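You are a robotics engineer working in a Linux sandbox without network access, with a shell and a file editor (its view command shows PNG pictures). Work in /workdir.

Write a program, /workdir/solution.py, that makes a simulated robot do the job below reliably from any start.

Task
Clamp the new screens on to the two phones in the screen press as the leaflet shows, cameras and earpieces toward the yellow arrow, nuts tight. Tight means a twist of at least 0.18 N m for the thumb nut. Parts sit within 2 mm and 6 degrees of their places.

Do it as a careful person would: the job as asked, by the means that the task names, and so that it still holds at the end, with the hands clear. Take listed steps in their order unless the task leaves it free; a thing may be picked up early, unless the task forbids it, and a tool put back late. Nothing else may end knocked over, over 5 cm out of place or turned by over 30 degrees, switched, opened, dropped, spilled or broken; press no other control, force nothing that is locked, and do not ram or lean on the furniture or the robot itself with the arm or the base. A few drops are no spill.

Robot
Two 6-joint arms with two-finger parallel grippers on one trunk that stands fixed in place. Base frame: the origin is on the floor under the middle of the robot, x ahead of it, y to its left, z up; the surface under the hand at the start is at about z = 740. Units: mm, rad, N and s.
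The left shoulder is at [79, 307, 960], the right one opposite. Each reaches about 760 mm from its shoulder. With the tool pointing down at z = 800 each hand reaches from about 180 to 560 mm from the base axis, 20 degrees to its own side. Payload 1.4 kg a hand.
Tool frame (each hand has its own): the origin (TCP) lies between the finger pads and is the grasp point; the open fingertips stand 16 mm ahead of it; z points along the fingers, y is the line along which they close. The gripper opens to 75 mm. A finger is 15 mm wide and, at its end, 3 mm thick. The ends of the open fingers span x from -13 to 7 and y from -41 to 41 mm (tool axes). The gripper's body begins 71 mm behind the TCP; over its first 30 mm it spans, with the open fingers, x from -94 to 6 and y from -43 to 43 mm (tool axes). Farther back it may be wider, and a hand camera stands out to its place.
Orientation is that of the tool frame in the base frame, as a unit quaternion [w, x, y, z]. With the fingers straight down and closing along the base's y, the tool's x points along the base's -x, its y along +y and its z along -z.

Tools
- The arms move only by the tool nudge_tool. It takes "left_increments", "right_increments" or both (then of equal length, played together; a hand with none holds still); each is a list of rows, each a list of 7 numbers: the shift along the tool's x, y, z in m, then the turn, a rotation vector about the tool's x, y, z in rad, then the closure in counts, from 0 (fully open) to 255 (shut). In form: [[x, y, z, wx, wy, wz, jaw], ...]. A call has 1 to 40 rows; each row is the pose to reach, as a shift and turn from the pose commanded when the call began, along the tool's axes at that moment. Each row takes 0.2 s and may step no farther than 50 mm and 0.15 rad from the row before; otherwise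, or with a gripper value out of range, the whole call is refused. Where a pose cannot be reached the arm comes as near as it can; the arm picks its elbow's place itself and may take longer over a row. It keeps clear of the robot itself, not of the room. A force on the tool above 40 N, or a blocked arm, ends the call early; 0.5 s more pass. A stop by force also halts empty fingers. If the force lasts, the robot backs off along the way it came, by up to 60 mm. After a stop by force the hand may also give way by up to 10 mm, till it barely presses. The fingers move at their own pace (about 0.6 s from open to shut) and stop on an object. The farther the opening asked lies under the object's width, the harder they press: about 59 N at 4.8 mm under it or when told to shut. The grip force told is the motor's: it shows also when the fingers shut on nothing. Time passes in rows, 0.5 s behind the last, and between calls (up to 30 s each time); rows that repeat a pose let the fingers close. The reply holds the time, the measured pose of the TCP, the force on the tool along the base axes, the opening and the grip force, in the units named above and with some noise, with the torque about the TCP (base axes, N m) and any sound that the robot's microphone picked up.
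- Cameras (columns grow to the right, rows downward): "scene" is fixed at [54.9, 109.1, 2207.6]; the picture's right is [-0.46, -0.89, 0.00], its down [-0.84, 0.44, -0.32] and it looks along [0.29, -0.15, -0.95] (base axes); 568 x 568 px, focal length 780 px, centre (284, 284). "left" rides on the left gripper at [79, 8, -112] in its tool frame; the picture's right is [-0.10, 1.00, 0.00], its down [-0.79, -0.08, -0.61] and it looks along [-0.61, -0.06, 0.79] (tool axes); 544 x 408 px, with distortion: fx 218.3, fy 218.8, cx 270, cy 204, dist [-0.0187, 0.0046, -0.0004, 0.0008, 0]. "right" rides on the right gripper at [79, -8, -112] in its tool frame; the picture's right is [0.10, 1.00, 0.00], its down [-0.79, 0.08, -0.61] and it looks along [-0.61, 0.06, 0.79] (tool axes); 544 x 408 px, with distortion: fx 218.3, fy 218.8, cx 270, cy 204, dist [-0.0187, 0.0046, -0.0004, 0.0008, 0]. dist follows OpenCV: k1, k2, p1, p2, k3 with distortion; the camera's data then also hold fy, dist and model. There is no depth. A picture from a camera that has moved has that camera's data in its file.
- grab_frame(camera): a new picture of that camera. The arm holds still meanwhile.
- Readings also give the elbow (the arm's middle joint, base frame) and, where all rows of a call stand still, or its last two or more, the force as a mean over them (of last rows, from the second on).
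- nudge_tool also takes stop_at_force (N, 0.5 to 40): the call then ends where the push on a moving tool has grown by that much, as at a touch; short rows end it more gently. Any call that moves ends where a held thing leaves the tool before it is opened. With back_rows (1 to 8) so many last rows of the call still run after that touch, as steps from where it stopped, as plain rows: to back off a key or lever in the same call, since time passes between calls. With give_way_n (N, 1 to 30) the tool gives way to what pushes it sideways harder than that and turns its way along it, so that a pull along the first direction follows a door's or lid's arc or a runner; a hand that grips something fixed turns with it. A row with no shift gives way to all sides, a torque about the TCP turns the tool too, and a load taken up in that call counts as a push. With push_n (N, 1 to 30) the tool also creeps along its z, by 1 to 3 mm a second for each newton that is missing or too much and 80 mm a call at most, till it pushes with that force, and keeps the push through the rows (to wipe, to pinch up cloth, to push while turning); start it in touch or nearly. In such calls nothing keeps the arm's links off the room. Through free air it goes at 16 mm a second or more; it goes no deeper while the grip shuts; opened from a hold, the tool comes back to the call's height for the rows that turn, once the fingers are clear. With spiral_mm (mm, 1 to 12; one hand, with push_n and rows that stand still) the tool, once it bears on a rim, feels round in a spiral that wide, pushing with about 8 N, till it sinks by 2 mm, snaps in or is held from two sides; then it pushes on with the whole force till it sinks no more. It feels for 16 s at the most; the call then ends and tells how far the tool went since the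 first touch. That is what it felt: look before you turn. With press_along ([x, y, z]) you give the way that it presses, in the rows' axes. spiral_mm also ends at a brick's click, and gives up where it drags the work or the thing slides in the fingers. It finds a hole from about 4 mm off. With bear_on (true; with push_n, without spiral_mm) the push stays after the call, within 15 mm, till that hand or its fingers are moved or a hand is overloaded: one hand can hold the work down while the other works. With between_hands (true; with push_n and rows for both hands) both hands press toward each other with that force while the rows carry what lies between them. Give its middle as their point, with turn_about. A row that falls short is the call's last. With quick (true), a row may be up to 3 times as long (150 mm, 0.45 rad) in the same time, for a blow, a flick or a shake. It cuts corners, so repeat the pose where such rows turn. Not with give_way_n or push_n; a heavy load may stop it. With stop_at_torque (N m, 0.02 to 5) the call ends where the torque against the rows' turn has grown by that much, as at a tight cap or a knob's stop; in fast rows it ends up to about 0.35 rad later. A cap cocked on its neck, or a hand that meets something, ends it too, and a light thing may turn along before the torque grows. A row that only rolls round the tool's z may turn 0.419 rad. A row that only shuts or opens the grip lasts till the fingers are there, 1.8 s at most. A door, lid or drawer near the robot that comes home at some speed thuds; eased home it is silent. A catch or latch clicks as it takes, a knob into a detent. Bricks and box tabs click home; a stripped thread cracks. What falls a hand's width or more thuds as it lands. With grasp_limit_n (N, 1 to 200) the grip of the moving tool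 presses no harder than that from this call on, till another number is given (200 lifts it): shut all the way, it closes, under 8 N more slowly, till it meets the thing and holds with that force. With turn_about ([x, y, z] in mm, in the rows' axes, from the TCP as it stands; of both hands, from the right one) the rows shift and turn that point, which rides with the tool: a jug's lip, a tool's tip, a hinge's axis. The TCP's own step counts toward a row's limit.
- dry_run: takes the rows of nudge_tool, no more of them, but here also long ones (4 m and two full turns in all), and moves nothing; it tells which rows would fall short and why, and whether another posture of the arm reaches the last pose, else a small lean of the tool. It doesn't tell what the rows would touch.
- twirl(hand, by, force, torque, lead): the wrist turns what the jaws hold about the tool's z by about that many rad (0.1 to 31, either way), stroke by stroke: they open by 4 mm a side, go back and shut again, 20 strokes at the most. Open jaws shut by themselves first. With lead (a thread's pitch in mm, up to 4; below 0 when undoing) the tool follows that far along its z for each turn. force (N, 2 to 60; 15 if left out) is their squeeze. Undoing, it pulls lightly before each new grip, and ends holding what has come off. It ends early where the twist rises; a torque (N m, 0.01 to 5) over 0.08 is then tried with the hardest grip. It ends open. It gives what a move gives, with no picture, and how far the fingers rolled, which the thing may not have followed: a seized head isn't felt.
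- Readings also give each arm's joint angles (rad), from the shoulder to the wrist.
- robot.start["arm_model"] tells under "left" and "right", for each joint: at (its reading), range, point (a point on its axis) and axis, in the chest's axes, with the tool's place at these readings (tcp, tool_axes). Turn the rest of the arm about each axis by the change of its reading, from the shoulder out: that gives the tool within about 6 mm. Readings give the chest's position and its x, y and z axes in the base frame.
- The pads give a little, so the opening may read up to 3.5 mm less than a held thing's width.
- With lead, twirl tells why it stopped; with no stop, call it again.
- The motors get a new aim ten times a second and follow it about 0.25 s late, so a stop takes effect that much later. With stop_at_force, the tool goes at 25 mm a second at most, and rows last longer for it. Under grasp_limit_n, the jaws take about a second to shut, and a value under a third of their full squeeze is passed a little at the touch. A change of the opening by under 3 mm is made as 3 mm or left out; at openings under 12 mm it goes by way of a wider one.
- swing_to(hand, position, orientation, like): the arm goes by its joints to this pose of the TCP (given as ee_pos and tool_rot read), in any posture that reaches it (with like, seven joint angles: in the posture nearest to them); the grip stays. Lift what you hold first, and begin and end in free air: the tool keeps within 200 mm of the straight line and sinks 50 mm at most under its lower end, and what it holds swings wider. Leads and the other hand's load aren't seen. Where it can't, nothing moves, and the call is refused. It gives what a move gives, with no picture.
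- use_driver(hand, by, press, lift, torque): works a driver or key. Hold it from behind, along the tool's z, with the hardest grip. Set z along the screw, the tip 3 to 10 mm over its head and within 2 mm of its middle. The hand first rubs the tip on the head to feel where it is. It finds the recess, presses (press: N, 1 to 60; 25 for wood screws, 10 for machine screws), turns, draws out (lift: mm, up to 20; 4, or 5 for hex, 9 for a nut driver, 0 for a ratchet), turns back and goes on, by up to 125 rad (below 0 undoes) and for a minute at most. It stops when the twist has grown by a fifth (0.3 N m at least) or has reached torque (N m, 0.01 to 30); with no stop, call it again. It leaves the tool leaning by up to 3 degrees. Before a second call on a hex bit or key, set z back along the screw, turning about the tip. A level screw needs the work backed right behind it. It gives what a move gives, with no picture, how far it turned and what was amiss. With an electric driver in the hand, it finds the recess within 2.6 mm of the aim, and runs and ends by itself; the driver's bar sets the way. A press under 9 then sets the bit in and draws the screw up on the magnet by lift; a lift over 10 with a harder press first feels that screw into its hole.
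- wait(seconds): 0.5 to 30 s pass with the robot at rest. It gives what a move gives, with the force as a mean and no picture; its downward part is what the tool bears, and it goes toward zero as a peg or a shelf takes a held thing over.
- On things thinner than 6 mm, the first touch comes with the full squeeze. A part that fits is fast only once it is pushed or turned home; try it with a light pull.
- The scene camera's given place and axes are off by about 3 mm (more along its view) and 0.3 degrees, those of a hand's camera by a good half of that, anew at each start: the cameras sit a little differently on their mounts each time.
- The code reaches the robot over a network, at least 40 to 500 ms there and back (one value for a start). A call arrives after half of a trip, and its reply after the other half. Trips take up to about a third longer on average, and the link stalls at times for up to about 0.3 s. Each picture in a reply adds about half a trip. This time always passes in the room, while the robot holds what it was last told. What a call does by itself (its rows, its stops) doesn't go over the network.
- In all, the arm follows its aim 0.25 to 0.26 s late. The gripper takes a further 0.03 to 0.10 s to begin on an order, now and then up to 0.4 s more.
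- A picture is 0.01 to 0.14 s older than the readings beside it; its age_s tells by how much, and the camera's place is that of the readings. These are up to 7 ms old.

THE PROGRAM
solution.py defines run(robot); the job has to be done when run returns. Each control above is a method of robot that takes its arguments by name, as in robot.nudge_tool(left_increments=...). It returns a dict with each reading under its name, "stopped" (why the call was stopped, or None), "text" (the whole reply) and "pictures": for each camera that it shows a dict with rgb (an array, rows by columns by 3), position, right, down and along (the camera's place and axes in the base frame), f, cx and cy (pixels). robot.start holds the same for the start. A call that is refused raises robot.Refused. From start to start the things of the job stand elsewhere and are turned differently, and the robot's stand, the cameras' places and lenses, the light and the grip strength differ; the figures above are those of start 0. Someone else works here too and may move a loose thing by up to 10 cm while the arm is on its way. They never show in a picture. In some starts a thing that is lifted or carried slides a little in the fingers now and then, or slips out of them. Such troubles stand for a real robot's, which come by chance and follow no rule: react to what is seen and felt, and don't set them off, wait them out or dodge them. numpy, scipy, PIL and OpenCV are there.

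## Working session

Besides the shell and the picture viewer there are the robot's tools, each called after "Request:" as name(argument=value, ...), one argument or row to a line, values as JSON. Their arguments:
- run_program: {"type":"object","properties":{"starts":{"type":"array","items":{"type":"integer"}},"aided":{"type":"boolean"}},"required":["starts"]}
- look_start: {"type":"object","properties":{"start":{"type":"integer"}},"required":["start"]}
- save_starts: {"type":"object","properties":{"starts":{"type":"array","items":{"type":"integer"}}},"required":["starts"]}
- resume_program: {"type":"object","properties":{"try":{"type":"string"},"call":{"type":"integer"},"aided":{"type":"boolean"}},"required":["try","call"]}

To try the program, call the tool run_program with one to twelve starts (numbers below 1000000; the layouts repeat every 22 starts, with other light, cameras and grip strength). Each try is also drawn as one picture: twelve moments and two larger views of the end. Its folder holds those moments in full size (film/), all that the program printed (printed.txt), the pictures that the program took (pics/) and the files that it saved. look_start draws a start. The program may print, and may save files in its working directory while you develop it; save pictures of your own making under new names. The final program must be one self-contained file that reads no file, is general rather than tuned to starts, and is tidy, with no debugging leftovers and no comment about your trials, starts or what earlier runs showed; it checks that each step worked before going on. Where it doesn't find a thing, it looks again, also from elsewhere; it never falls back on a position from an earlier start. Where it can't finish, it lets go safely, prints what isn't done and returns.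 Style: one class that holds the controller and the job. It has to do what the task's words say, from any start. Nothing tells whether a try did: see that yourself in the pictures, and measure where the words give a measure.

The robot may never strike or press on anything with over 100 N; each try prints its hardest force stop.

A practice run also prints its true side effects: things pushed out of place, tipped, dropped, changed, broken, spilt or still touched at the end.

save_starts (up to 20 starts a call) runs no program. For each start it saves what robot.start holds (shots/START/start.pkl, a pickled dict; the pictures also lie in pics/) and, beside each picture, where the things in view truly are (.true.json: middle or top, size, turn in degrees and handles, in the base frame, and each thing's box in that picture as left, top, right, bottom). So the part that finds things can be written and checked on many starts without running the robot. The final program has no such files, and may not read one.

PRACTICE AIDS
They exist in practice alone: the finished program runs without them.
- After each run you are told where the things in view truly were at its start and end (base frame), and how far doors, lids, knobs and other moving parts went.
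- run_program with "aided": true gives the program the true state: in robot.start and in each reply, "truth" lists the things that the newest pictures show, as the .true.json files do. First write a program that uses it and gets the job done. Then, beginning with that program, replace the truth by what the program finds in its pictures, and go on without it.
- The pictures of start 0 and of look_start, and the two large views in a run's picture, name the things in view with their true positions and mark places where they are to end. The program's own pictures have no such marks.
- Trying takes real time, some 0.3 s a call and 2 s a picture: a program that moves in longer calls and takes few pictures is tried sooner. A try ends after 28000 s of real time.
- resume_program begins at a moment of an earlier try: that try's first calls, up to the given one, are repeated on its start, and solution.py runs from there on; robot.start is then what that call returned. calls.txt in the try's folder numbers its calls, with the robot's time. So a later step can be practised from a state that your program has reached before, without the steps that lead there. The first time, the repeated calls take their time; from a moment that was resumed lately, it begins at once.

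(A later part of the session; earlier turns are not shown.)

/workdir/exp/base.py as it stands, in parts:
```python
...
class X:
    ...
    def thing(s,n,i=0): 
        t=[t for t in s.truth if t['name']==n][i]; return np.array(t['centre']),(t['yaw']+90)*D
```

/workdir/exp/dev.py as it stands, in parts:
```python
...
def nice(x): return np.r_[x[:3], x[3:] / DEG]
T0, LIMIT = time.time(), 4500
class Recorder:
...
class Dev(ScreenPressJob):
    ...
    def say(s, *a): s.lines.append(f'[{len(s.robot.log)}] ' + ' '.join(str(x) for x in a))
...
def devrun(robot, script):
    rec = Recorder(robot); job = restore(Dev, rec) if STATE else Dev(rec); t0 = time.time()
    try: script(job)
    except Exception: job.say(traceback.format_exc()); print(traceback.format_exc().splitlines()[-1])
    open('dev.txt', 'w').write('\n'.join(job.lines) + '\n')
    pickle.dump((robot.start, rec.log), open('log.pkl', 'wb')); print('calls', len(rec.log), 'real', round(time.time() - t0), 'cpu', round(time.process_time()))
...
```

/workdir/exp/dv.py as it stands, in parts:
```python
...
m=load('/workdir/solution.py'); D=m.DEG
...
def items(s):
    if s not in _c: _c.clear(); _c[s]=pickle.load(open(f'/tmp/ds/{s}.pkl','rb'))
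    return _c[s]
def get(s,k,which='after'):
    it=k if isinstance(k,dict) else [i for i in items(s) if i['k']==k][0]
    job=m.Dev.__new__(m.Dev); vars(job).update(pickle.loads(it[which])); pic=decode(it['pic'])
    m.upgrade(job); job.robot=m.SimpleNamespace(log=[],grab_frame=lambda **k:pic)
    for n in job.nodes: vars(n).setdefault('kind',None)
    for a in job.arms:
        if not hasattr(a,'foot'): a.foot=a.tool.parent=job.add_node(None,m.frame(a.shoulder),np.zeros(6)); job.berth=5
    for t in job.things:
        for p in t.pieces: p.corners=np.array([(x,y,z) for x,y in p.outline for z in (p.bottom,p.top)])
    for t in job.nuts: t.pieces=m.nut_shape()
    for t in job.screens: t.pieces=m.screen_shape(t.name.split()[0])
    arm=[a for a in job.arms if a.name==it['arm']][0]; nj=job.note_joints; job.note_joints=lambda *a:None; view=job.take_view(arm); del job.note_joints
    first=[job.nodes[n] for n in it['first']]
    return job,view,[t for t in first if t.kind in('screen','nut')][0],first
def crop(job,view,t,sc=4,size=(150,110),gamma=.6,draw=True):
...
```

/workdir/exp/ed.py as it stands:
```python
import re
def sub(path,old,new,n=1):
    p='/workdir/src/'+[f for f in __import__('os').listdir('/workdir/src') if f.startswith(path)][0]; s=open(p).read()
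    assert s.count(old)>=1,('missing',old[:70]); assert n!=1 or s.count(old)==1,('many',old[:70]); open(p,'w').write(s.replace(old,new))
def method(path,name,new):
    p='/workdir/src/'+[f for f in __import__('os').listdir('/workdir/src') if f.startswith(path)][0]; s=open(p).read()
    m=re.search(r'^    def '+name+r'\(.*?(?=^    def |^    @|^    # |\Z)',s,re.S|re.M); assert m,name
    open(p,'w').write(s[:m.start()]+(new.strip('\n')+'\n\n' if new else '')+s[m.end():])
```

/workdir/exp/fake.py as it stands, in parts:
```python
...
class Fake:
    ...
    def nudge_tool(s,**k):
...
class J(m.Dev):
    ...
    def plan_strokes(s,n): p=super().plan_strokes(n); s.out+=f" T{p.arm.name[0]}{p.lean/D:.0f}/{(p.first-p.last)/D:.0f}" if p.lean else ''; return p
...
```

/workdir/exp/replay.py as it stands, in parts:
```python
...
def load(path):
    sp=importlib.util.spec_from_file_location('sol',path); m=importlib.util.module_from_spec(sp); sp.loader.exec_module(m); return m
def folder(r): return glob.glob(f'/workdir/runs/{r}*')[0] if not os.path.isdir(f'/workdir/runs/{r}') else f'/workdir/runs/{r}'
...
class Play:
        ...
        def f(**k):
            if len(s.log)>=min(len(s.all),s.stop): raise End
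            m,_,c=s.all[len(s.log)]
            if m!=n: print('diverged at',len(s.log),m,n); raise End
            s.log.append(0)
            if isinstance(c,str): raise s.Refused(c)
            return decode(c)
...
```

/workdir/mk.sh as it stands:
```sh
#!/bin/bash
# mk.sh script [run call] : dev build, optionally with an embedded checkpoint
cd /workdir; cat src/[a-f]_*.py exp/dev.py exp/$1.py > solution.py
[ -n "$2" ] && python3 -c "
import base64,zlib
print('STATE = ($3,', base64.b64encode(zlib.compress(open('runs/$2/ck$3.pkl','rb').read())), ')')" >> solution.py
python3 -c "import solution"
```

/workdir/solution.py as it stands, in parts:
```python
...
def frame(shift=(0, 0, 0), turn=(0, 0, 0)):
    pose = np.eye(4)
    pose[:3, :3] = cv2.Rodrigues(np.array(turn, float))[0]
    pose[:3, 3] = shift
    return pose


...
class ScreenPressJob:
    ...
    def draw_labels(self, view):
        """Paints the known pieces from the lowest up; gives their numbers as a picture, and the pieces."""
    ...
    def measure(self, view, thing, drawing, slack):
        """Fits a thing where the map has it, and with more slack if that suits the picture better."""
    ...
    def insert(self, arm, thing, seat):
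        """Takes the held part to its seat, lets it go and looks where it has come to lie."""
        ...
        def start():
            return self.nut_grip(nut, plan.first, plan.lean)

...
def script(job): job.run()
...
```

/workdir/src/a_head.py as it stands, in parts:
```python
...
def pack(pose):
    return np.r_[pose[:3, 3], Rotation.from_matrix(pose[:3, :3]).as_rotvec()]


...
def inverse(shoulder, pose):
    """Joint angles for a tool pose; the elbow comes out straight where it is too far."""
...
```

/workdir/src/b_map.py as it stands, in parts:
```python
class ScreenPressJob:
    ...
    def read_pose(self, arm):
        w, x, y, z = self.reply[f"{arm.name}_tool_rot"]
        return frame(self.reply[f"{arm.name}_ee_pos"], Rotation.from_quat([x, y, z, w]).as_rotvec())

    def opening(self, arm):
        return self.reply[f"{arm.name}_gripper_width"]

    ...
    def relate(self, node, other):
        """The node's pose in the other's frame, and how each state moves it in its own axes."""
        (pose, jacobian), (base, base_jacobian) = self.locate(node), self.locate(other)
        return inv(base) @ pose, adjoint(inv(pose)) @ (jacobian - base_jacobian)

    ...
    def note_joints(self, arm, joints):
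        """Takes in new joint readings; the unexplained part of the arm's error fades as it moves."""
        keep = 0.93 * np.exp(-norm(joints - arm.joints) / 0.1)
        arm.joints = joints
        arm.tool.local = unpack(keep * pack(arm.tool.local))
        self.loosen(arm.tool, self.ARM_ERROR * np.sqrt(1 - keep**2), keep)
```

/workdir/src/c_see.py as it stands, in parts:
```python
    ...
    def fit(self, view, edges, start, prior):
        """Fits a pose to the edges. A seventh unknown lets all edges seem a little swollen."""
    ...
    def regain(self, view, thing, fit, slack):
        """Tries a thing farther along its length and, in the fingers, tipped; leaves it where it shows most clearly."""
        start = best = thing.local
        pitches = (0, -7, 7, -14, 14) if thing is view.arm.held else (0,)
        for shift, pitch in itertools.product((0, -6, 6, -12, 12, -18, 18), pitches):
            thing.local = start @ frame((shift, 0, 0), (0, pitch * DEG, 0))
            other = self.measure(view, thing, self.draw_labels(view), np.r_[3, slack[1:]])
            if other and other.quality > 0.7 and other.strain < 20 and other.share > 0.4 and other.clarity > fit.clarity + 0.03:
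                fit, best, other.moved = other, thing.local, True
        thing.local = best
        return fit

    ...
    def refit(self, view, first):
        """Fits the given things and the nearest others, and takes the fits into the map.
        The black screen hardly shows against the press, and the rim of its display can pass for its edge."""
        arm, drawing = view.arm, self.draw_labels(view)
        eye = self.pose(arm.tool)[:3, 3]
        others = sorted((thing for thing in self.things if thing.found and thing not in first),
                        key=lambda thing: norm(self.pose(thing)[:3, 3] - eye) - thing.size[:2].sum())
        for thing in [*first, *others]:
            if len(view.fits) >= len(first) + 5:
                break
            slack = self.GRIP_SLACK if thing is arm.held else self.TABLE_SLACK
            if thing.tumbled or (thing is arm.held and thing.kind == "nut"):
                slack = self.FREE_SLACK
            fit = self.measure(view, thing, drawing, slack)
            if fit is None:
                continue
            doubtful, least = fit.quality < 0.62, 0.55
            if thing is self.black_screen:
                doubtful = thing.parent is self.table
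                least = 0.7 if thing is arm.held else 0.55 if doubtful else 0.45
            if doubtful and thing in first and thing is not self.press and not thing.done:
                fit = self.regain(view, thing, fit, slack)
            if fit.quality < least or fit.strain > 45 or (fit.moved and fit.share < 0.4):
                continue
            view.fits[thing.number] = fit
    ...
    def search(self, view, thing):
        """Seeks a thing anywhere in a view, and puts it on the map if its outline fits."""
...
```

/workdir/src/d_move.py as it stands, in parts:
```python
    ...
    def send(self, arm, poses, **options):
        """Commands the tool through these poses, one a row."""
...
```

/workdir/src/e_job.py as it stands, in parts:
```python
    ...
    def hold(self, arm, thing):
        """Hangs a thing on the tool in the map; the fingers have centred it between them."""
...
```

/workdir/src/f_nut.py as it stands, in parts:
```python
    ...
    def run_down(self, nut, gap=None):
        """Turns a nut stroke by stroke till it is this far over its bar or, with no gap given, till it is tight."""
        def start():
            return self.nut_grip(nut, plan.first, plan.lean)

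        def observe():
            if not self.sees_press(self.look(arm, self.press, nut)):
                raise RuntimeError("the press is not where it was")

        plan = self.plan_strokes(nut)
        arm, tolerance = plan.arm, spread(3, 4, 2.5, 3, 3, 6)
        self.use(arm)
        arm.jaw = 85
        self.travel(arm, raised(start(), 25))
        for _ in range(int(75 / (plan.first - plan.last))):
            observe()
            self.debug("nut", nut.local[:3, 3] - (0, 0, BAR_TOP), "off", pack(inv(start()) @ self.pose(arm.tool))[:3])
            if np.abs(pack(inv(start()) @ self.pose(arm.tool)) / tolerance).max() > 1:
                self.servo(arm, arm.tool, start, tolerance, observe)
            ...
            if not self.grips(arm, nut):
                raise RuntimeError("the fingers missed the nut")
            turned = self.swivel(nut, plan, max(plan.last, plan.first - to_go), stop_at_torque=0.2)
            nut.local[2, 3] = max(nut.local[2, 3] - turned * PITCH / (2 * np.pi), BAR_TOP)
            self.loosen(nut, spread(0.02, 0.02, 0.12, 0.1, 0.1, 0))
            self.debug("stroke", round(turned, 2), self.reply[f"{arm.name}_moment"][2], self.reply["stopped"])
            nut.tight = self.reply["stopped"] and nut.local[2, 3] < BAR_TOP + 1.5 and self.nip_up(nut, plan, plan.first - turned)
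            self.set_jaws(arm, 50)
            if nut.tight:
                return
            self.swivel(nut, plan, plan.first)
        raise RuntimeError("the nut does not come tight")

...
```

```bash
cd /workdir && awk -F'[][]' '$2>=693 && $2<=841' runs/032_start73/dev.txt | grep -E "twist|stroke|\] nut" | sed -E 's/stopped in.*/STOP/; s/twist/t/' | tr '\n' ' ' | sed -E 's/\[[0-9]+\] t ([-0-9.]+) ([0-9.]+) [0-9.]+/\1/g' | fold -w 220; echo;  awk -F'[][]' '$2>=41 && $2<=85' runs/032_start73/dev.txt | grep -v drive | cut -c1-170
```

```text
[697] nut [-79.7  46.1   0.5] off [  0.9   0.1 -25. ] [701] stroke 0.07 -0.04 STOP 0.17 0.11 0.06 0.02 0.09 0.14 0.12 0.14 0.13 0.14 0.17 0.1 0.13 0.1 0.14 0.11 0.11 0.02 0.13 0.08 0.07 0.11 0.12 0.11 0.11 0.14 0.11 0.06
 0.1 0.09 0.07 0.17 0.1 0.14 0.16 0.23 0.14 0.18 0.18 0.13 0.17 0.26 0.13 0.15 0.13 0.14 0.2 0.09 0.13 0.16 0.14 0.18 0.17 0.18 0.16 0.16 0.25 0.18 0.14 [763] nut [-79.7  46.    0.4] off [0.1 1.3 1.7] [765] stroke 0.06 -
0.04 STOP 0.18 0.22 0.15 0.17 0.21 0.12 0.0 0.18 0.21 0.27 0.34 0.29 0.2 0.24 0.2 0.19 0.11 0.14 0.26 0.23 0.3 0.33 0.29 0.35 0.28 0.27 0.21 0.15 0.07 0.15 0.29 0.31 0.36 0.38 0.3 0.27 0.23 0.22 0.08 0.15 0.25 0.38 0.34 
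0.3 0.27 0.25 0.17 0.13 0.2 0.26 0.33 0.33 0.31 0.23 0.26 0.21 0.13 0.14 0.21 0.33 [828] nut [-79.7  45.9   0.4] off [-2.9  2.3  0.5] [830] stroke 0.02 0.06 STOP 0.3 0.32 0.33 0.23 0.19 0.18 0.12 0.26 0.35 0.43 
[41]       see pre:0.95/0 redmou:0.97/0 pad:1.00/0 pad:1.00/0 whiscr:0.98/0 nut:0.98/0 nut:0.89/0 
[41] SEATED red mould [ 0.3  0.6  0.2 -0.1 -0.2  0.1] F [array([ 0.1,  0.5, -2.8]), array([2.8, 1.3, 2.2])]
[41] PICK blue mould left lean 10 cost 9 [ 1.8 -0.  18.5] at [518.5 242.5 744.8]
[44]       see blumou:0.79/1 blascr:0.99/2 pad:0.98/0 nut:0.98/1 nut:0.95/0 
[46]       see blumou:0.73/0 blascr:0.96/2 nut:0.92/1 
[46]    servo tool [-1.2 -0.1 -0.   0.5  0.1  0.1] 0.7
[47]    jaws 0 35.4 35.0
[48]       see blumou:0.76/0 blascr:0.98/0 nut:0.98/0 [ -0.1   0.   18.5 179.1   0.  -15.9]
[50]       see pre:0.91/6 blumou:0.70/0 redmou:0.96/0 pad:1.00/1 blascr:0.95/0 nut:0.93/0 whiscr:1.00/0 [ -0.1   0.1  18.4 179.1  -0.  -15.9]
[52]       see pre:0.95/0 blumou:0.74/0 redmou:0.96/0 pad:1.00/0 blascr:0.92/0 nut:0.93/0 whiscr:0.96/0 [ -0.2   0.1  18.4 179.1  -0.  -15.9]
[52]    servo blue mould [ 2.5 -1.4 -3.1 -0.4 -0.4 -0.2] 3.1
[54]       see pre:0.98/0 blumou:0.71/0 redmou:0.90/0 pad:1.00/0 blascr:0.96/0 nut:0.96/0 whiscr:0.98/0 [ -0.2   0.1  18.3 179.1  -0.  -15.9]
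[54]    servo blue mould [ 1.6 -0.2 -3.7 -0.3 -0.1  0.1] 2.0
[56]       see pre:0.98/0 blumou:0.75/0 redmou:0.95/0 pad:1.00/0 blascr:0.93/0 nut:0.92/0 whiscr:0.96/0 [ -0.1   0.1  18.3 179.   -0.  -16.3]
[56]    servo blue mould [ 1.2 -0.4 -4.3 -0.3 -0.3 -0.1] 1.5
[58]       see pre:0.95/0 blumou:0.71/0 redmou:0.96/0 pad:1.00/0 blascr:0.94/0 nut:0.94/0 whiscr:0.94/0 [ -0.    0.1  18.3 179.   -0.  -16.5]
[58]    servo blue mould [ 1.5 -1.6 -4.5 -0.4 -0.5  0.2] 2.3
[60]       see pre:1.00/0 blumou:0.72/0 redmou:0.94/0 pad:1.00/0 blascr:0.93/0 nut:0.93/0 whiscr:1.00/0 [ -0.    0.1  18.3 179.    0.  -16.6]
[60]    servo blue mould [ 0.3  0.2 -0.2 -0.  -0.2  0.1] 0.4
[62]       see pre:0.95/0 blumou:0.72/0 redmou:0.93/0 pad:1.00/0 blascr:0.96/0 nut:0.93/0 whiscr:1.00/0 [ -0.    0.1  18.3 179.    0.  -16.6]
[62] SUNK blue mould [-1.7  1.5  0.7  0.1  0.4  0.1] F [array([ 2.8, -0.4, -0.2]), array([ 1.6, -0.6,  0.8])]
[64]       see pre:0.95/0 blumou:0.73/0 redmou:0.94/0 pad:1.00/0 blascr:0.96/0 nut:0.96/0 whiscr:0.94/0 [ -0.    0.1  18.3 179.    0.  -16.7]
[64]    servo blue mould [ 1.8 -1.4 -4.4 -0.5 -0.5 -0.1] 2.2
[66]       see pre:0.98/0 blumou:0.63/0 redmou:0.95/0 pad:1.00/0 blascr:0.94/0 nut:0.93/0 whiscr:0.95/0 [ -0.    0.1  18.3 179.1   0.  -16.6]
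[66]    servo blue mould [ 0.4  1.9  2.2  0.   0.2 -0.1] 2.7
[68]       see pre:0.98/0 blumou:0.66/0 redmou:0.94/0 pad:1.00/0 blascr:0.96/0 nut:0.93/0 whiscr:1.00/0 [ -0.    0.1  18.3 179.1   0.  -16.7]
[68]    servo blue mould [-0.7 -0.5  0.3 -0.1  0.   0. ] 0.8
[70]       see pre:0.98/0 blumou:0.74/0 redmou:0.92/0 pad:1.00/0 blascr:0.95/0 nut:0.95/0 whiscr:0.98/0 [ -0.    0.1  18.3 179.1   0.  -16.8]
[70] SUNK blue mould [-1.6  1.   0.3  0.1  0.3  0.1] F [array([ 2.7, -0.4,  0.6]), array([-1.6,  1.2, -0.6])]
[72]       see pre:1.00/0 blumou:0.75/0 redmou:0.95/0 pad:1.00/0 blascr:0.95/0 nut:0.94/0 whiscr:0.96/0 [ -0.    0.1  18.3 179.1   0.  -16.8]
[72]    servo blue mould [ 0.9 -0.1 -3.3  0.1 -0.2 -0. ] 1.2
[74]       see pre:0.98/0 blumou:0.71/0 redmou:0.96/0 pad:1.00/0 blascr:0.94/0 nut:0.96/0 whiscr:0.98/0 [ -0.    0.1  18.3 179.1   0.  -16.7]
[74]    servo blue mould [-0.6  0.6  3.9  0.2  0.2  0.2] 1.3
[76]       see pre:0.98/0 blumou:0.70/0 redmou:0.94/0 pad:1.00/0 blascr:0.93/0 nut:0.96/0 whiscr:0.98/0 [ -0.    0.1  18.3 179.1   0.1 -16.7]
[76]    servo blue mould [-0.8  0.3  2.7 -0.1  0.2  0. ] 1.0
[78]       see pre:1.00/0 blumou:0.76/0 redmou:0.98/0 pad:1.00/0 blascr:0.95/0 nut:0.94/0 whiscr:1.00/0 [ -0.    0.1  18.3 179.1   0.1 -16.7]
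[78]    servo blue mould [-0.7 -0.9 -4.3 -0.1 -0.1  0.2] 1.4
[80]       see pre:0.98/0 blumou:0.72/0 redmou:0.93/0 pad:1.00/0 blascr:0.93/0 nut:0.95/0 whiscr:1.00/0 [ -0.1   0.1  18.3 179.1   0.1 -16.7]
[80]    servo blue mould [-0.2  0.7  3.   0.1  0.3  0.1] 1.0
[82]       see pre:1.00/0 blumou:0.69/0 redmou:0.95/0 pad:1.00/0 blascr:0.94/0 nut:0.99/0 whiscr:0.98/0 [ -0.    0.1  18.3 179.1   0.1 -16.7]
[82]    servo blue mould [ 1.7 -0.9  1.2 -0.2 -0.4 -0.1] 2.1
[84]       see pre:0.95/0 blumou:0.61/0 redmou:0.96/0 pad:1.00/0 blascr:0.93/0 nut:0.93/0 whiscr:0.97/0 [ -0.    0.1  18.3 179.1   0.1 -16.8]
[84]    servo blue mould [-0.2  1.4  0.6  0.2  0.2 -0.1] 2.0
```

```bash
cd /workdir && python3 - <<'E'
import glob,re
for r in sorted(glob.glob('runs/032_*')):
    out=[];cur=None
    for l in open(r+'/dev.txt'):
        w=l.split()
        if len(w)<2: continue
        if w[1]=='stroke': cur=None
        if w[1]=='TURN': out.append('|')
        if w[1]=='twist':
            if cur is None: cur=[w[4]]; out.append(cur)
            cur.append(int(float(w[2])*100))
    print(r[-2:],' '.join(o if o=='|' else f"[{float(o[0]):.0f}N n{len(o)-1} "+','.join(map(str,o[1:][-7:]))+']' for o in out)[:420])
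E
grep -rn "crack\|strip" runs/0*/printed.txt runs/0*/dev.txt 2>/dev/null | head -5 | cut -c1-200
```

```text
46 | | [38N n8 25,26,21,18,21,34,49] | [41N n2 39,40] | [38N n6 25,26,31,22,35,40] | [41N n10 31,30,23,28,28,37,55] | [39N n2 40,57] | | [41N n5 21,17,24,30,45] | [39N n12 15,21,14,16,22,28,39] | [36N n3 21,36,39] | [36N n3 26,37,46]
52 | | [38N n8 20,17,23,26,28,31,41] | [42N n2 30,45] | | [38N n10 30,38,34,22,28,31,39] | [38N n4 21,28,30,13] [39N n7 16,34,21,33,23,30,39]
54 | | [32N n10 22,22,27,25,32,32,42] | [34N n4 35,34,38,41] | | [34N n3 32,24,28] [33N n17 37,38,22,23,17,33,50] | [35N n23 23,23,12,22,28,31,42]
56 | | [39N n7 20,26,31,36,30,37,45] | [42N n2 26,42] | | [38N n12 23,24,28,28,31,31,44] | [39N n17 26,28,28,34,34,31,42]
66 | | [35N n11 11,18,25,35,15,39,45] | [35N n14 30,33,36,36,37,35,46] | | [31N n8 16,13,13,22,19,24,26] [31N n5 24,39,34,36,39] | [32N n12 28,20,22,33,30,33,44]
69 | | [38N n7 28,20,35,30,28,27,40] | [36N n12 8,11,27,26,24,26,28] [39N n12 16,26,24,23,34,28,41] | | [37N n23 10,8,20,34,34,34,39] | [38N n20 26,24,31,33,37,38,49]
70 | | [36N n3 19,19,21] [40N n7 26,27,31,35,35,35,43] | [39N n6 23,28,32,31,35,43] | | [39N n10 19,28,33,28,23,28,42] | [39N n16 19,21,20,22,14,23,48]
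73 | | [39N n25 18,19,23,21,14,17,36] [35N n8 28,24,11,4,6,28,40] | [35N n59 17,18,16,16,25,18,14] [36N n60 23,26,21,13,14,21,33] [36N n10 23,19,18,12,26,35,43] |
75 | | [38N n7 22,28,33,31,31,35,55] | [37N n3 33,33,42] | | [38N n12 25,27,34,27,34,32,42] | [38N n15 15,19,28,37,30,37,47]
77 | | [38N n8 19,15,11,10,16,23,21] [36N n18 36,27,24,19,18,35,39] | [39N n2 35,41] | | [38N n10 31,31,35,36,32,30,39] | [38N n3 28,28,48]
```

```bash
cd /workdir && grep -h "NUT_SQUEEZE, NUT_TORQUE =\|NUT_SQUEEZE =" runs/*/solution.py | sort | uniq -c; cat exp/x6.py exp/x7.py exp/x4.py | cut -c1-220 | head -70; ls runs/024_start0 runs/025_start0; for r in 021 022 023 024 025; do tail -12 runs/${r}_start0/solution.py | grep -c grasp_limit; done
```

```text
     43     NUT_SQUEEZE, NUT_TORQUE = 42, 0.38
      1     job.NUT_TORQUE, job.NUT_SQUEEZE = 0.75, 200
def script(job):
    old = job.swivel
    def sw(nut, plan, yaw, *a, **k):
        r = old(nut, plan, yaw, *a, **k); job.say('SW', round(r, 3), job.reply[plan.arm.name + '_moment'], job.opening(plan.arm)); return r
    job.swivel = sw
    global checkpoint
    checkpoint = lambda j: None
    nuts = {(int(np.sign(n.local[0, 3])), int(np.sign(n.local[1, 3]))): n for n in job.nuts}
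    job.run_down(nuts[-1, -1])
    for k in ((1, 1), (-1, 1), (1, -1)): job.run_down(nuts[k])
    job.NUT_TORQUE, job.NUT_SQUEEZE = 0.75, 200
    n = [0]; nip = job.nip_up
    def nip2(*a):
        n[0] += 1; return nip(*a) or n[0] > 0
    job.nip_up = nip2
    job.run_down(nuts[-1, -1]); job.free_hands()
def run(robot): devrun(robot, script)
def script(job):
    import re
    rb = job.robot; arm = job.arms[0]; job.park(job.arms[1]); job.anchor(arm)
    def first(poses, label):
        rows = [[*(pack(inv(arm.command) @ p) / (1000, 1000, 1000, 1, 1, 1)).tolist(), 0] for p in poses]
        t = rb.dry_run(**{arm.name + '_increments': rows})['text']; job.say(t)
        k = re.search(r'rows? (\d+)', t)
        if not k: print(label, 'none'); return
        p = poses[int(k.group(1)) - 1]; P = np.r_[job.finger_points(75), BODY_POINTS]; d = box_distance(apply(p, P), *PLATFORM)
        print(label, k.group(1), p[:3, 3], 'cam', apply(p, (79, -8, -112)), round(d.min(), 1), P[d.argmin()].round(), re.search(r'\(row \d+: ([^;]*)', t).group(1)[-18:], np.round(inverse(arm.shoulder, p), 2).tolist())
    first([hand_pose((140, -20, z), 0.5) for z in np.arange(890, 850, -1)], 'tip')
    for lean, yaw in ((25, 0.6), (40, 0.7), (55, 0.8), (65, 0.8), (80, 0.9)):
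        h = hand_pose((0, 0, 0), yaw, lean * DEG); c = apply(h, (79, -8, -112))
        first([frame(np.array((140, -10, z)) - c) @ h for z in np.arange(890, 850, -1)], lean)
    for x, z, yaw in ((229, 776, 90), (229, 776, 0), (300, 776, 0), (400, 776, 0), (300, 900, 0)):
        first([hand_pose((x, y, z), -yaw * DEG) for y in np.arange(-100, 220, 8)], 'across')
    job.park(arm)
def run(robot): devrun(robot, script)
def state(job, arm, tag):
    r = job.reply; lag = pack(arm.command @ inv(job.read_pose(arm)))[5]
    job.say(tag, f'lag {lag*1e3:.0f}', 'M', r[arm.name + '_moment'], 'grip', job.opening(arm), r[arm.name + '_grasp_force'], r['stopped'] or '', *[l for l in r['text'].splitlines() if 'sound' in l or 'hear' in l])
    return r[arm.name + '_moment'][2]
def turn(job, t, x, goal):
    seat = frame((x, -46, 48.3))
    def place(): return job.pose(job.press) @ frame((x, -46, t.local[2, 3]))
    p = job.plan_strokes(t, place()); arm = p.arm; job.say('PLAN', p.lean / DEG, p.first / DEG, p.last / DEG)
    def tool(yaw): return place() @ job.grip_pose(t, yaw, p.lean)
    job.travel(arm, raised(tool(p.first), 25)); job.look(arm, job.press, t)
    job.servo(arm, arm.tool, lambda: tool(p.first), spread(2, 2, 1.5, 2, 2, 5), lambda: job.look(arm, job.press, t))
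    for k in range(22):
        job.set_jaws(arm, 0, grasp_limit_n=18); yaw = p.first; m = 0
        while yaw > p.last + 0.01 and m < goal:
            to = max(p.last, yaw - (9 if t.local[2, 3] > 49.3 else 0.4 if m < 0.16 else 0.1))
            job.drive(arm, [job.aim(arm, tool(y)) for y in np.linspace(yaw, to, int((yaw - to) / 0.1) + 2)[1:]]); m = state(job, arm, f'turn {yaw - to:.2f}'); yaw = to
        job.set_jaws(arm, 42); t.local[2, 3] -= (p.first - yaw) / 2 / np.pi
        job.loosen(t, spread(0.3, 0.3, 0.3, 0.5, 0.5, 1))
        job.drive(arm, [job.aim(arm, tool(y)) for y in np.linspace(yaw, p.first, 24)])
        job.look(arm, job.press, t); job.say('NUT', t.local[:3, 3] - seat[:3, 3], 'off', nice(pack(inv(tool(p.first)) @ job.pose(arm.tool))))
        if m >= goal: break
    checkpoint(job)
def script(job):
    for n in job.nuts: n.pieces = nut_shape()
    a = [n for n in job.nuts if n.parent is job.press][0]
    t = min([n for n in job.nuts if n is not a], key=lambda t: job.pose(t)[1, 3])
    seat = frame((80, -46, THREAD_TOP))
    p = job.plan(t, job.pose(t), job.pose(job.press) @ seat, 22)
    job.pick(t, p); job.insert(p.arm, t, seat @ p.turn)
    turn(job, t, 80, 0.36); turn(job, a, -80, 0.36); turn(job, t, 80, 0.36); turn(job, a, -80, 0.36)
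    job.rise(p.arm)
def run(robot): devrun(robot, script)
runs/024_start0:
calls.txt
ck389.pkl
dev.txt
film
film.png
log.pkl
pics
printed.txt
solution.py

runs/025_start0:
calls.txt
ck389.pkl
ck741.pkl
dev.txt
film
film.png
log.pkl
pics
printed.txt
solution.py
0
1
0
0
0
```

```bash
cd /workdir && tail -75 runs/025_start0/dev.txt | grep -E "twist|stroke|\] nut|SOUND|jaws" | cut -c1-100 | tr '\n' ';' | sed -E 's/\[[0-9]+\] twist//g' | fold -w 220; echo; grep -h "SOUND" runs/0[23]*/dev.txt | sed -E 's/\[[0-9]+\]//' | cut -c1-100 | sort | uniq -c | sort -rn | head
```

```text
[541]    jaws 42 41.7 0.1;[545]    jaws 0 27.3 15.6;
```

```bash
cd /workdir && f=$(grep -l "0.75, 200" runs/*/solution.py); d=$(dirname $f); echo $d; tail -190 $d/dev.txt | grep -E "twist|stroke|\] nut|SOUND|jaws" | cut -c1-100 | tr '\n' ';' | sed -E 's/\[[0-9]+\] twist//g' | fold -w 220; cat $d/printed.txt | tail -3
```

```text
runs/028_start27
[84] nut [-80.4 -46.2  -0.2] off [ -2.7  -1.3 -26.2];[87]    jaws 0 26.1 49.6;[88] stroke 0.04 -0.14 stopped in row 2 (right hand): the torque grew by the amount asked; the comma; 0.26 26.1 50.1; 0.41 26.1 49.7; 0.4 26.1
 50.1; 0.51 26.1 49.9; 0.47 26.1 49.9; 0.6 26.5 50.0; 0.55 26.5 50.2; 0.51 26.5 49.8; 0.55 26.5 50.6; 0.51 26.9 50.5; 0.4 26.9 49.9; 0.31 26.5 50.1; 0.15 26.5 49.8; 0.33 26.1 50.1; 0.51 26.1 50.0; 0.59 26.1 49.7; 0.67 26
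.5 49.9; 0.58 26.9 49.8; 0.54 26.9 49.8; 0.37 26.9 49.9; 0.28 26.5 49.9; 0.23 26.5 49.5; 0.31 26.1 50.0; 0.53 26.1 50.1; 0.68 26.1 50.6; 0.64 26.5 50.2; 0.53 26.9 49.9; 0.54 26.9 50.7; 0.35 26.9 50.2; 0.25 26.5 50.6; 0.2
4 26.1 49.8; 0.43 26.1 50.2; 0.55 26.1 49.8; 0.71 26.5 49.9; 0.62 26.5 50.2; 0.55 26.9 50.1; 0.45 26.9 50.0; 0.37 26.5 50.5; 0.16 26.5 50.2; 0.34 26.1 50.1; 0.44 26.1 50.2; 0.65 26.1 49.5; 0.65 26.5 49.8; 0.63 26.5 49.5;
 0.54 26.9 50.4; 0.42 26.9 50.1; 0.32 26.5 49.9; 0.22 26.5 49.6; 0.29 26.1 49.4; 0.47 26.1 49.5; 0.57 26.1 50.0; 0.6 26.5 50.3; 0.57 26.9 50.0; 0.49 26.9 50.4; 0.39 26.9 50.0; 0.24 26.5 50.3; 0.23 26.1 49.7; 0.33 26.1 50
.3; 0.56 26.1 49.4; 0.71 26.5 50.1;[149]    jaws 50 50.3 0.0;calls 150 real 790 cpu 13
```

```bash
cd /workdir && awk -F'[][]' '$2>=41 && $2<=232' runs/032_start73/dev.txt | grep -B3 -E "SUNK|LOWERED|SEATED blue" | grep -v " see \|^--" | sed -E 's/F \[array\([^)]*\), array//; s/blue mould//; s/ sag.*//; s/ +/ /g' | tr '\n' ' ' | sed -E 's/\)\] /\n/g' | cut -c1-230
```

```text
[60] servo [ 0.3 0.2 -0.2 -0. -0.2 0.1] 0.4 [61] drive l 8 want [ 0 0 31 -35 2 1] miss [ -1 2 -22 16 4 -1] [62] SUNK [-1.7 1.5 0.7 0.1 0.4 0.1] ([ 1.6, -0.6, 0.8]
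[68] servo [-0.7 -0.5 0.3 -0.1 0. 0. ] 0.8 [69] drive l 8 want [ -1 3 28 -32 -2 -1] miss [ -1 -2 -12 8 2 -3] [70] SUNK [-1.6 1. 0.3 0.1 0.3 0.1] ([-1.6, 1.2, -0.6]
[86] servo [ 0.9 -0.6 -3.4 -0.2 -0.1 0. ] 1.1 [87] drive l 5 want [ 1 3 12 -20 -1 0] miss [ 0 1 -16 19 0 -1] [88] SUNK [-0.7 -0.4 -0. -0.2 -0.1 0. ] ([-0.2, 0.4, 1.7]
[94] servo [-0.1 0.5 2. 0.3 -0. 0.1] 0.7 [95] drive l 9 want [ -1 9 23 -30 4 2] miss [ -1 -6 -10 9 1 -1] [96] SUNK [0.2 1.3 2.3 0.2 0.3 0.1] ([-1.4, 1.7, 0.1]
[104] servo [ 0. 0. 0.6 -0.3 0. 0. ] 0.2 [105] drive l 8 want [ 2 3 29 -35 -4 1] miss [ 1 -3 -10 11 1 -5] [106] SUNK [-0.4 -0.4 -0.1 -0.1 -0.3 0.1] ([ 2.3, -2.2, 1.4]
[110] servo [-0.4 -0.3 -0.1 -0.2 0. -0.2] 0.5 [111] drive l 8 want [ 0 3 26 -30 -2 -3] miss [-1 -4 -9 6 -1 -4] [112] SUNK [-1.5 3.3 0.5 0.3 0.2 0. ] ([ 2.6, -2.6, 2. ]
[116] servo [-0.2 0.4 1.7 0.2 0.2 0. ] 0.6 [117] drive l 9 want [ 0 12 16 -24 0 1] miss [-1 -8 -2 2 0 -3] [118] SUNK [-3.9 1.6 0.7 0.3 0.4 0. ] ([0.1, 0.6, 1.1]
[122] servo [-0.2 -0.2 -1.4 -0.1 -0.1 -0.1] 0.5 [123] drive l 7 want [ -1 1 24 -28 0 -2] miss [ -1 1 -19 14 1 2] [124] SUNK [ 1.5 1.2 0.5 0.1 0.2 -0.1] ([ 1.5, -0.8, 1.7]
[144] servo [-0. -0.8 0.9 -0. 0.2 -0.2] 1.1 [145] drive l 8 want [ 0 14 9 -20 -3 -4] miss [-2 -6 -5 3 0 0] [146] SUNK [-0.7 1.5 0.4 0.2 0.1 -0. ] ([-3.4, 4. , 0.1]
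[164] servo [-0.6 0.7 0.8 0.1 0.2 0.2] 1.0 [165] drive l 8 want [ 0 9 19 -23 -2 5] miss [-1 -7 0 2 2 -1] [166] SUNK [-0.3 0.4 -0.5 0.1 -0.5 0. ] ([ 3.9, -5.5, 4.6]
[172] servo [-0.3 -0.3 0. 0.2 0.1 0.1] 0.4 [173] drive l 8 want [ -1 12 10 -18 1 1] miss [ 0 -3 -9 5 3 0] [174] SUNK [ 1.9 1. 1.3 -0.2 1.7 0.1] ([ 0.3, -0.1, 0.9]
[178] servo [ 0.4 -0. -0.1 0. 0. -0. ] 0.5 [179] drive l 8 want [ 0 9 14 -23 0 0] miss [ 1 -4 -8 9 -1 2] [180] SUNK [ 1.1 0.8 0.3 0.1 0.4 -0. ] ([-0.3, 0.6, 1.8]
[184] servo [-0.4 0.5 1.6 0.3 0.2 -0. ] 0.8 [185] drive l 9 want [ 0 13 14 -20 1 -1] miss [ 0 -9 -3 4 -2 -3] [186] SUNK [-0.9 -0.1 0.8 0.3 0.5 0.1] ([ 2.6, -1.5, 2.2]
[192] servo [ 0.1 -0.6 1.1 0.1 -0.3 0. ] 0.9 [193] drive l 8 want [ -3 2 32 -37 5 -2] miss [ 0 -8 -1 1 -2 -1] [194] SUNK [-1.6 2.5 0.8 0.3 0.5 0. ] ([ 1.3, -2.3, 3.2]
[208] servo [ 0.4 0.4 -2.1 0. -0.2 -0.3] 0.8 [209] drive l 6 want [ 0 -5 33 -30 3 -4] miss [ 1 -6 -5 4 -1 3] [210] SUNK [-4.2 1.2 0.8 0.3 0.5 -0.2] ([ 5.1, -4.8, 2.7]
[220] servo [ 0.5 0.4 -1.5 -0.2 0. -0. ] 0.6 [221] drive l 7 want [ 2 -2 31 -30 -3 1] miss [ 1 3 -3 1 2 -4] [222] SUNK [ 2.7 0.6 -4.6 -0.3 0.1 0.1] ([ 3.3, -4. , -0.3]
[223] drive l 13 want [ 6 17 19 -38 -5 6] miss [ 2 22 -14 7 -10 2] [224] LOWERED [ 1.6 -0.2 24.6 -0. -0.9 0. ] ([-0.8, 0.9, -0.1]
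[225] drive l 13 want [ -2 8 80 -100 9 -1] miss [-1 -4 5 10 -4 -3] [226] LOWERED [ 1.5 -0.3 2.2 -0.1 -0.3 -0. ] ([ 0.4, -2.3, 3.2]
[227] drive l 13 want [ 0 3 3 -11 2 0] miss [-2 -1 -2 9 -2 0] [228] LOWERED [ 1.4 -0.3 0.7 -0.2 0.6 -0.1] ([ 6.9, -7.6, 3.7]
[230] jaws 50.4 50.4 0.1 [231] drive l 6 want [ 1 -31 -117 149 0 1] miss [ 1 -10 38 -21 1 5] [232] SEATED [ 1.4 -0.5 1.2 -0.2 0.8 -0. ] ([-0.5, 0. , -1.9]
```

```bash
cd /workdir && python3 exp/ov.py 032_start73:106 --zoom && python3 -c "
import cv2; im=cv2.imread('/workdir/v/a.png'); print(im.shape); cv2.imwrite('/workdir/v/a.png', im[:1500, 500:1700])"
```

```text
(560, 720, 3)
```

View /workdir/v/a.png

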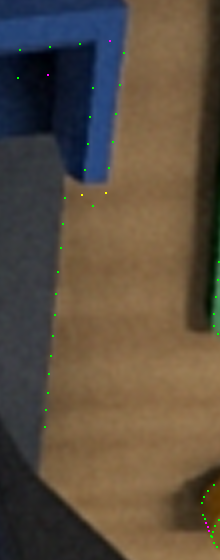

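```bash
cd /workdir && cat exp/ov.py | head -30; python3 exp/ov.py 032_start73:106,232
```

```text
"""ov.py RUN:call[,call] ... [--zoom]: overlays from several runs, using each run's own program, starting from the nearest checkpoint"""
import sys,re; sys.path.insert(0,'/workdir/exp')
from replay import *
def replay(run,want,hook,path=None):
    m=load(path or folder(run)+"/solution.py"); m.checkpoint=lambda j:None; rb=Play(run,max(want))
    cks=[int(re.findall(r'ck(\d+)',f)[0]) for f in glob.glob(folder(run)+'/ck*.pkl')]
    class J(m.Dev):
        def track(s,view,*a,**k):
            super().track(view,*a,**k)
            if len(rb.log) in want: hook(m,s,view,len(rb.log))
    job=m.restore(J,rb) if m.STATE else J(rb)
    import io,contextlib
    try:
        with contextlib.redirect_stdout(io.StringIO()): m.script(job)
    except End: pass
    return job
if __name__=='__main__':
    ims=[]; zoom='--zoom' in sys.argv
    for a in sys.argv[1:]:
        if a[0]=='-': continue
        run,c=a.split(':'); replay(run,list(map(int,c.split(','))),lambda m,s,v,k: ims.append(overlay(m,s,v,4 if zoom else 2)))
    ims=[im[300:860,720:1440] if zoom else im[:570,130:950] for im in ims]
    if len(ims)>1: ims+=[ims[0]*0]*(len(ims)%2); ims=[np.hstack(ims[i:i+2]) for i in range(0,len(ims),2)]
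    cv2.imwrite('/workdir/v/a.png',np.vstack(ims)[...,::-1])
```

View /workdir/v/a.png

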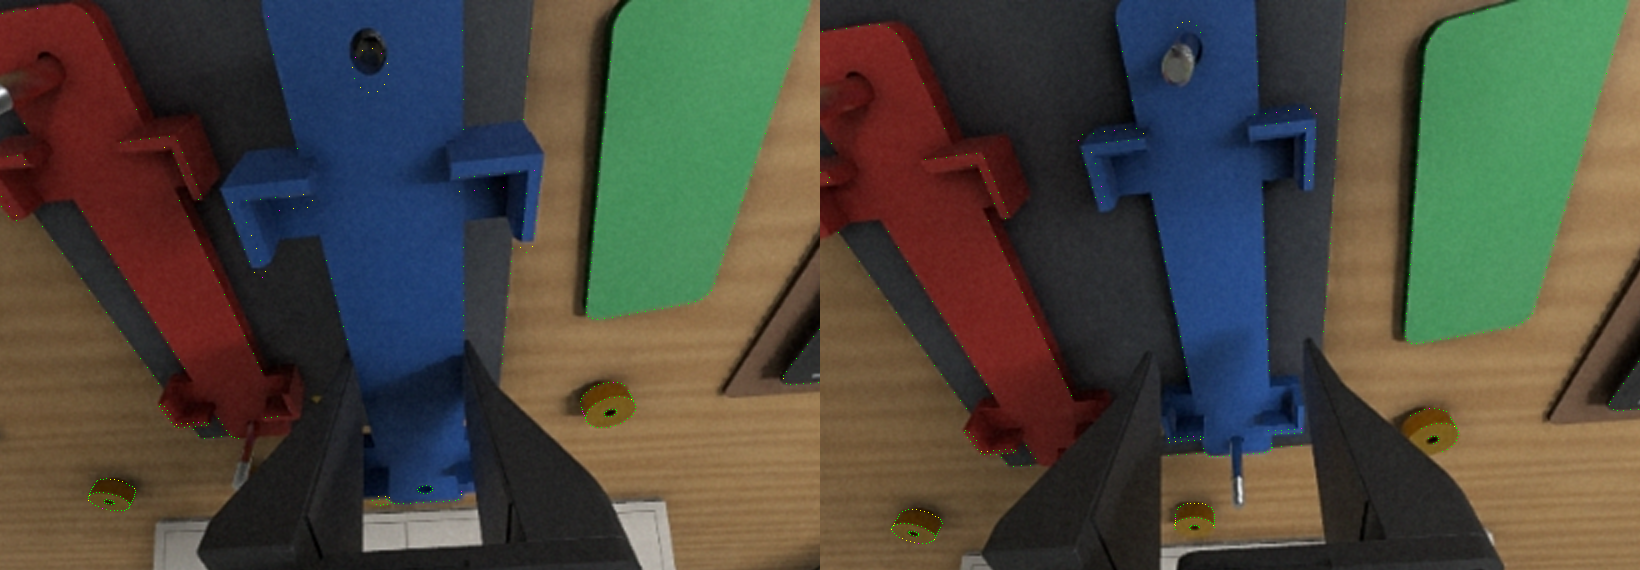

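```bash
cd /workdir && cat exp/ds.py; ls -la /tmp/ds | head -5; df -h /tmp | tail -1
```

```text
"""ds.py RUN: states before and after each look at a screen"""
import sys; sys.path.insert(0,'/workdir/exp')
from replay import *
import io,contextlib
run=sys.argv[1]; m=load(folder(run)+'/solution.py'); m.checkpoint=lambda j:None; rb=Play(run,int(sys.argv[2]) if len(sys.argv)>2 else 420); out=[]
def state(s):
    d={k:v for k,v in vars(s).items() if k not in('robot','view')}; d['reply']={k:v for k,v in s.reply.items() if k!='pictures'}; return pickle.dumps(d)
class J(m.Dev):
    def track(s,view,first=()):
        use=any(t.kind=='screen' for t in first)
        if use: a=state(s)
        super().track(view,first)
        if use: out.append(dict(k=len(rb.log),arm=view.arm.name,first=[t.number for t in first],before=a,after=state(s),pic=rb.all[len(rb.log)-1][2]))
        if all(t.done for t in s.screens): raise End
job=J(rb)
try:
    with contextlib.redirect_stdout(io.StringIO()): m.script(job)
except End: pass
pickle.dump(out,open(f'/tmp/ds/{run[-2:]}.pkl','wb')); print(run,len(out))
total 1071348
drwxr-xr-x  2 agent agent      4096 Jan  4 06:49 .
drwxrwxrwt 10 root  root       4096 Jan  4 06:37 ..
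-rw-r--r--  1 agent agent  16999832 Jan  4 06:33 23.pkl
-rw-r--r--  1 agent agent  22691137 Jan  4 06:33 27.pkl
/dev/vda        252G  9.5G   72G  12% /
```

```bash
cd /workdir && mkdir -p /tmp/dg && cat > exp/dg.py <<'E'
"""dg.py RUN: states before and after some looks at each mould, phone, pad and bar"""
import sys; sys.path.insert(0,'/workdir/exp')
from replay import *
import io,contextlib
run=sys.argv[1]; m=load(folder(run)+'/solution.py'); m.checkpoint=lambda j:None; rb=Play(run,600); out=[]; cnt={}
def state(s):
    d={k:v for k,v in vars(s).items() if k not in('robot','view')}; d['reply']={k:v for k,v in s.reply.items() if k!='pictures'}; return pickle.dumps(d)
class J(m.Dev):
    def track(s,view,first=()):
        T=[t for t in first if t.kind in('mould','phone','pad','bar')]; use=False
        if T:
            t=T[0]; key=(t.number,len(t.stances),t.parent.number,len(first)); cnt[key]=cnt.get(key,0)+1; use=cnt[key] in (1,2,5)
        if use: a=state(s)
        super().track(view,first)
        if use: out.append(dict(k=len(rb.log),arm=view.arm.name,first=[t.number for t in first],before=a,after=state(s),pic=rb.all[len(rb.log)-1][2]))
        if all(t.done for t in s.bars): raise End
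job=J(rb)
try:
    with contextlib.redirect_stdout(io.StringIO()): m.script(job)
except End: pass
pickle.dump(out,open(f'/tmp/ds/g{run[-2:]}.pkl','wb')); print(run,len(out),end='; ')
E
sed -i "s/\[t for t in first if t.kind in('screen','nut')\]\[0\]/[t for t in first if t.kind!='press'][0]/" exp/dv.py
cat > exp/g1.py <<'E'
from dv import *
for s in sys.argv[1:]:
    o={}
    for it in items('g'+s):
        job,view,t,first=get('g'+s,it); start=t.local; R=[]
        slack=job.GRIP_SLACK if t is view.arm.held else job.TABLE_SLACK
        for dx in (0,-3,3,-6,6):
            t.local=start@m.frame((dx,0,0)); f=job.measure(view,t,job.draw_labels(view),np.r_[3,slack[1:]] if dx else slack)
            if f: R.append((f.clarity,f.quality,dx+f.step[0]))
            elif not dx: break
        if not R: continue
        b=max(R); o.setdefault(t.name,[]).append(f'{R[0][1]*100:.0f}'+(f'[{it["k"]}:{b[2]:+.1f} q{b[1]*100:.0f} c{R[0][0]*100:.0f}>{b[0]*100:.0f}]' if abs(b[2])>.7 and b[0]>R[0][0]+.01 else ''))
    for n,v in o.items():
        if 'mould' in n or any('[' in x for x in v): print(s,n,*v)
E
time (ls runs | grep 032_ | OMP_NUM_THREADS=1 xargs -P2 -n1 python3 exp/dg.py); time (echo 46 52 54 56 66 69 70 73 75 77 | OMP_NUM_THREADS=1 xargs -P2 -n5 python3 exp/g1.py | cut -c1-330)
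```

```text
032_start46 57; 032_start52 56; 032_start54 55; 032_start56 60; 032_start66 53; 032_start69 57; 032_start70 68; 032_start73 55; 032_start75 56; 032_start77 54; 46 red mould 98 97 98 98 98 98 97
46 blue mould 94 98 98 92 90 98 99
52 red mould 94 97 96 98 87 93 85 97
52 blue mould 95 63[60:-3.5 q85 c33>49] 86 86 89 90 88 95
54 red mould 96 96 97 98 98 99 97
54 blue mould 95 95 97 90 92 86 89 93
56 red mould 24 98 98 98 97 97 98 96
56 blue mould 94 96 93 98 98 97 97 96
66 red mould 97 98 98 97 99 97 97
66 blue mould 95 97 96 98 98 98 96
69 red mould 98 98 98 98 97 99 99 98
69 blue mould 96 97 96 97 97 97 87
70 red mould 95 96 97 99 99 98 98
70 blue mould 97 97 94 95 96 96 94
70 pad 26[163:+10.2 q32 c20>25] 98 95 93 90 88 90 100 100 100 100 96 96 98 99 100 98 97 92 89 87 100 94 92 98 100 88
73 red mould 96 96 97 97 97 95 97
73 blue mould 79[44:+2.5 q96 c62>72] 77[46:+2.6 q98 c58>70] 75[48:+2.6 q99 c54>70] 70[50:+2.7 q94 c50>67] 76[52:+2.6 q93 c53>67] 72[58:+2.7 q92 c51>65] 87[232:-2.4 q96 c56>67]
75 red mould 96 95 98 98 99 98 97
75 blue mould 97 95 95 98 98 96 95
75 pad 100 99 99 100 79 86 99 99 0 100 96 95[215:-0.9 q97 c69>72] 89 95 100
77 red mould 99 96 98 95 97 96 97
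77 blue mould 97 98 97 95 96 90 97
real	3m6.935s
user	5m43.985s
sys	0m1.551s

real	0m38.563s
user	1m15.146s
sys	0m0.320s
```

```bash
cd /workdir && python3 - <<'E'
import glob,re
for r in sorted(glob.glob('runs/0[23][0-9]_*')):
    try: L=open(r+'/dev.txt').read().splitlines()
    except: continue
    g=None;name=None;nd=0
    for i,l in enumerate(L):
        if ' PICK ' in l: name=re.search(r'PICK (.*?) (left|right)',l).group(1)
        if 'jaws 0' in l: nd=0
        if ' drive ' in l: nd+=1; n=l.split()[3]
        if 'left the tool' in l and ('HITCH' in l or 'HITCH' not in L[i-1]): print(r[5:].replace('_start',':'),name,f'd{nd}',re.search(r'row (\d+)',l).group(1)+'/'+n,end='; ')
E
python3 - <<'E'
import sys; sys.path.insert(0,'/workdir/exp')
from ed import *
sub('b','NUT_SQUEEZE, NUT_TORQUE = 42, 0.38','NUT_SQUEEZE, NUT_TORQUE = 50, 0.38')
sub('c','doubtful, least = fit.quality < 0.62, 0.55','doubtful, least = fit.quality < (0.86 if thing.kind == "mould" else 0.62), 0.55')
sub('c','(0, -6, 6, -12, 12, -18, 18)','(0, -3, 3, -6, 6, -12, 12, -18, 18)')
sub('c','''        The black screen hardly shows against the press, and the rim of its display can pass for its edge."""''','''        The black screen hardly shows against the press, and the rim of its display can pass for its edge,
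        as one face of a mould's thin walls can for the other."""''')
sub('f','''        plan = self.plan_strokes(nut)
        arm, tol''','''        if nut.tight:
            return
        plan = self.plan_strokes(nut)
        arm, tol''')
E
sed -i 's/time.time(), 4500/time.time(), 7000/' exp/dev.py
```

```text
022:0 None d3 7/8; 025:0 nut d15 2/4; 026:27 red phone d1 11/29; 026:29 white screen d1 18/25; 026:29 pad d2 17/19; 026:29 nut d1 8/51; 026:29 nut d1 40/52; 026:30 red mould d1 10/15; 026:30 blue phone d3 7/10; 026:34 blue mould d1 7/26; 026:43 blue phone d1 16/28; 027:28 red phone d1 15/35; 027:28 white screen d1 6/30; 027:28 white screen d1 10/30; 027:28 black screen d24 11/10; 027:30 nut d1 13/55; 027:34 blue phone d1 23/24; 027:34 pad d1 13/25; 031:45 black screen d55 4/10; 031:45 pad d1 12/28; 031:49 pad d1 28/29; 031:56 red mould d1 17/18; 032:52 nut d1 6/38; 
```

```bash
cd /workdir && cat > exp/x8.py <<'E'
def script(job):
    rng = np.random.default_rng(int(abs(sum(job.robot.start['right_ee_pos']) * 1000)) + SEED)
    early = rng.random() < EARLY; seen = {}; send = job.send; hold = job.hold; due = [False]
    def hold2(arm, t):
        hold(arm, t); n = seen[t.number] = seen.get(t.number, 0) + 1
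        due[0] = n == 1 and rng.random() < (0.7 if t.kind in ('nut', 'bar') else 0.55 * early)
    def send2(arm, poses, **k):
        if due[0] and arm.held is not None and len(poses) > 9:
            due[0] = False; r = min(int((len(poses) - 3) * rng.uniform(0.1, 1) ** 0.5) + 2, len(poses) - 1)
            rest = (poses[r:] + poses[-1:] * 3)[:3]; poses = poses[:r]
            if len(poses) > 36: send(arm, poses[:-20]); poses = poses[-20:]
            wide = int(255 * (1 - (job.opening(arm) + 6) / 75))
            rows = [[*(pack(inv(arm.command) @ p) / (1000, 1000, 1000, 1, 1, 1)).tolist(), 255 if i < len(poses) else wide] for i, p in enumerate(poses + rest)]
            job.reply = job.robot.nudge_tool(**{arm.name + '_increments': rows}); arm.command = rest[-1]
            job.note_joints(arm, inverse(arm.shoulder, job.read_pose(arm)))
            job.say('DROP', arm.held.name, job.relate(arm.held, job.press)[0][:3, 3].round())
            raise RuntimeError('dropped')
        send(arm, poses, **k)
    job.hold, job.send, job.clamp = hold2, send2, lambda: None
    import io, contextlib
    out = io.StringIO()
    with contextlib.redirect_stdout(out): job.run()
    print(*[l for l in out.getvalue().splitlines() if l.startswith(('Giving', 'Both'))])
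SEED, EARLY = 0, 0.5
def run(robot): devrun(robot, script)
E
./mk.sh x8
```

```text
(no output)
```

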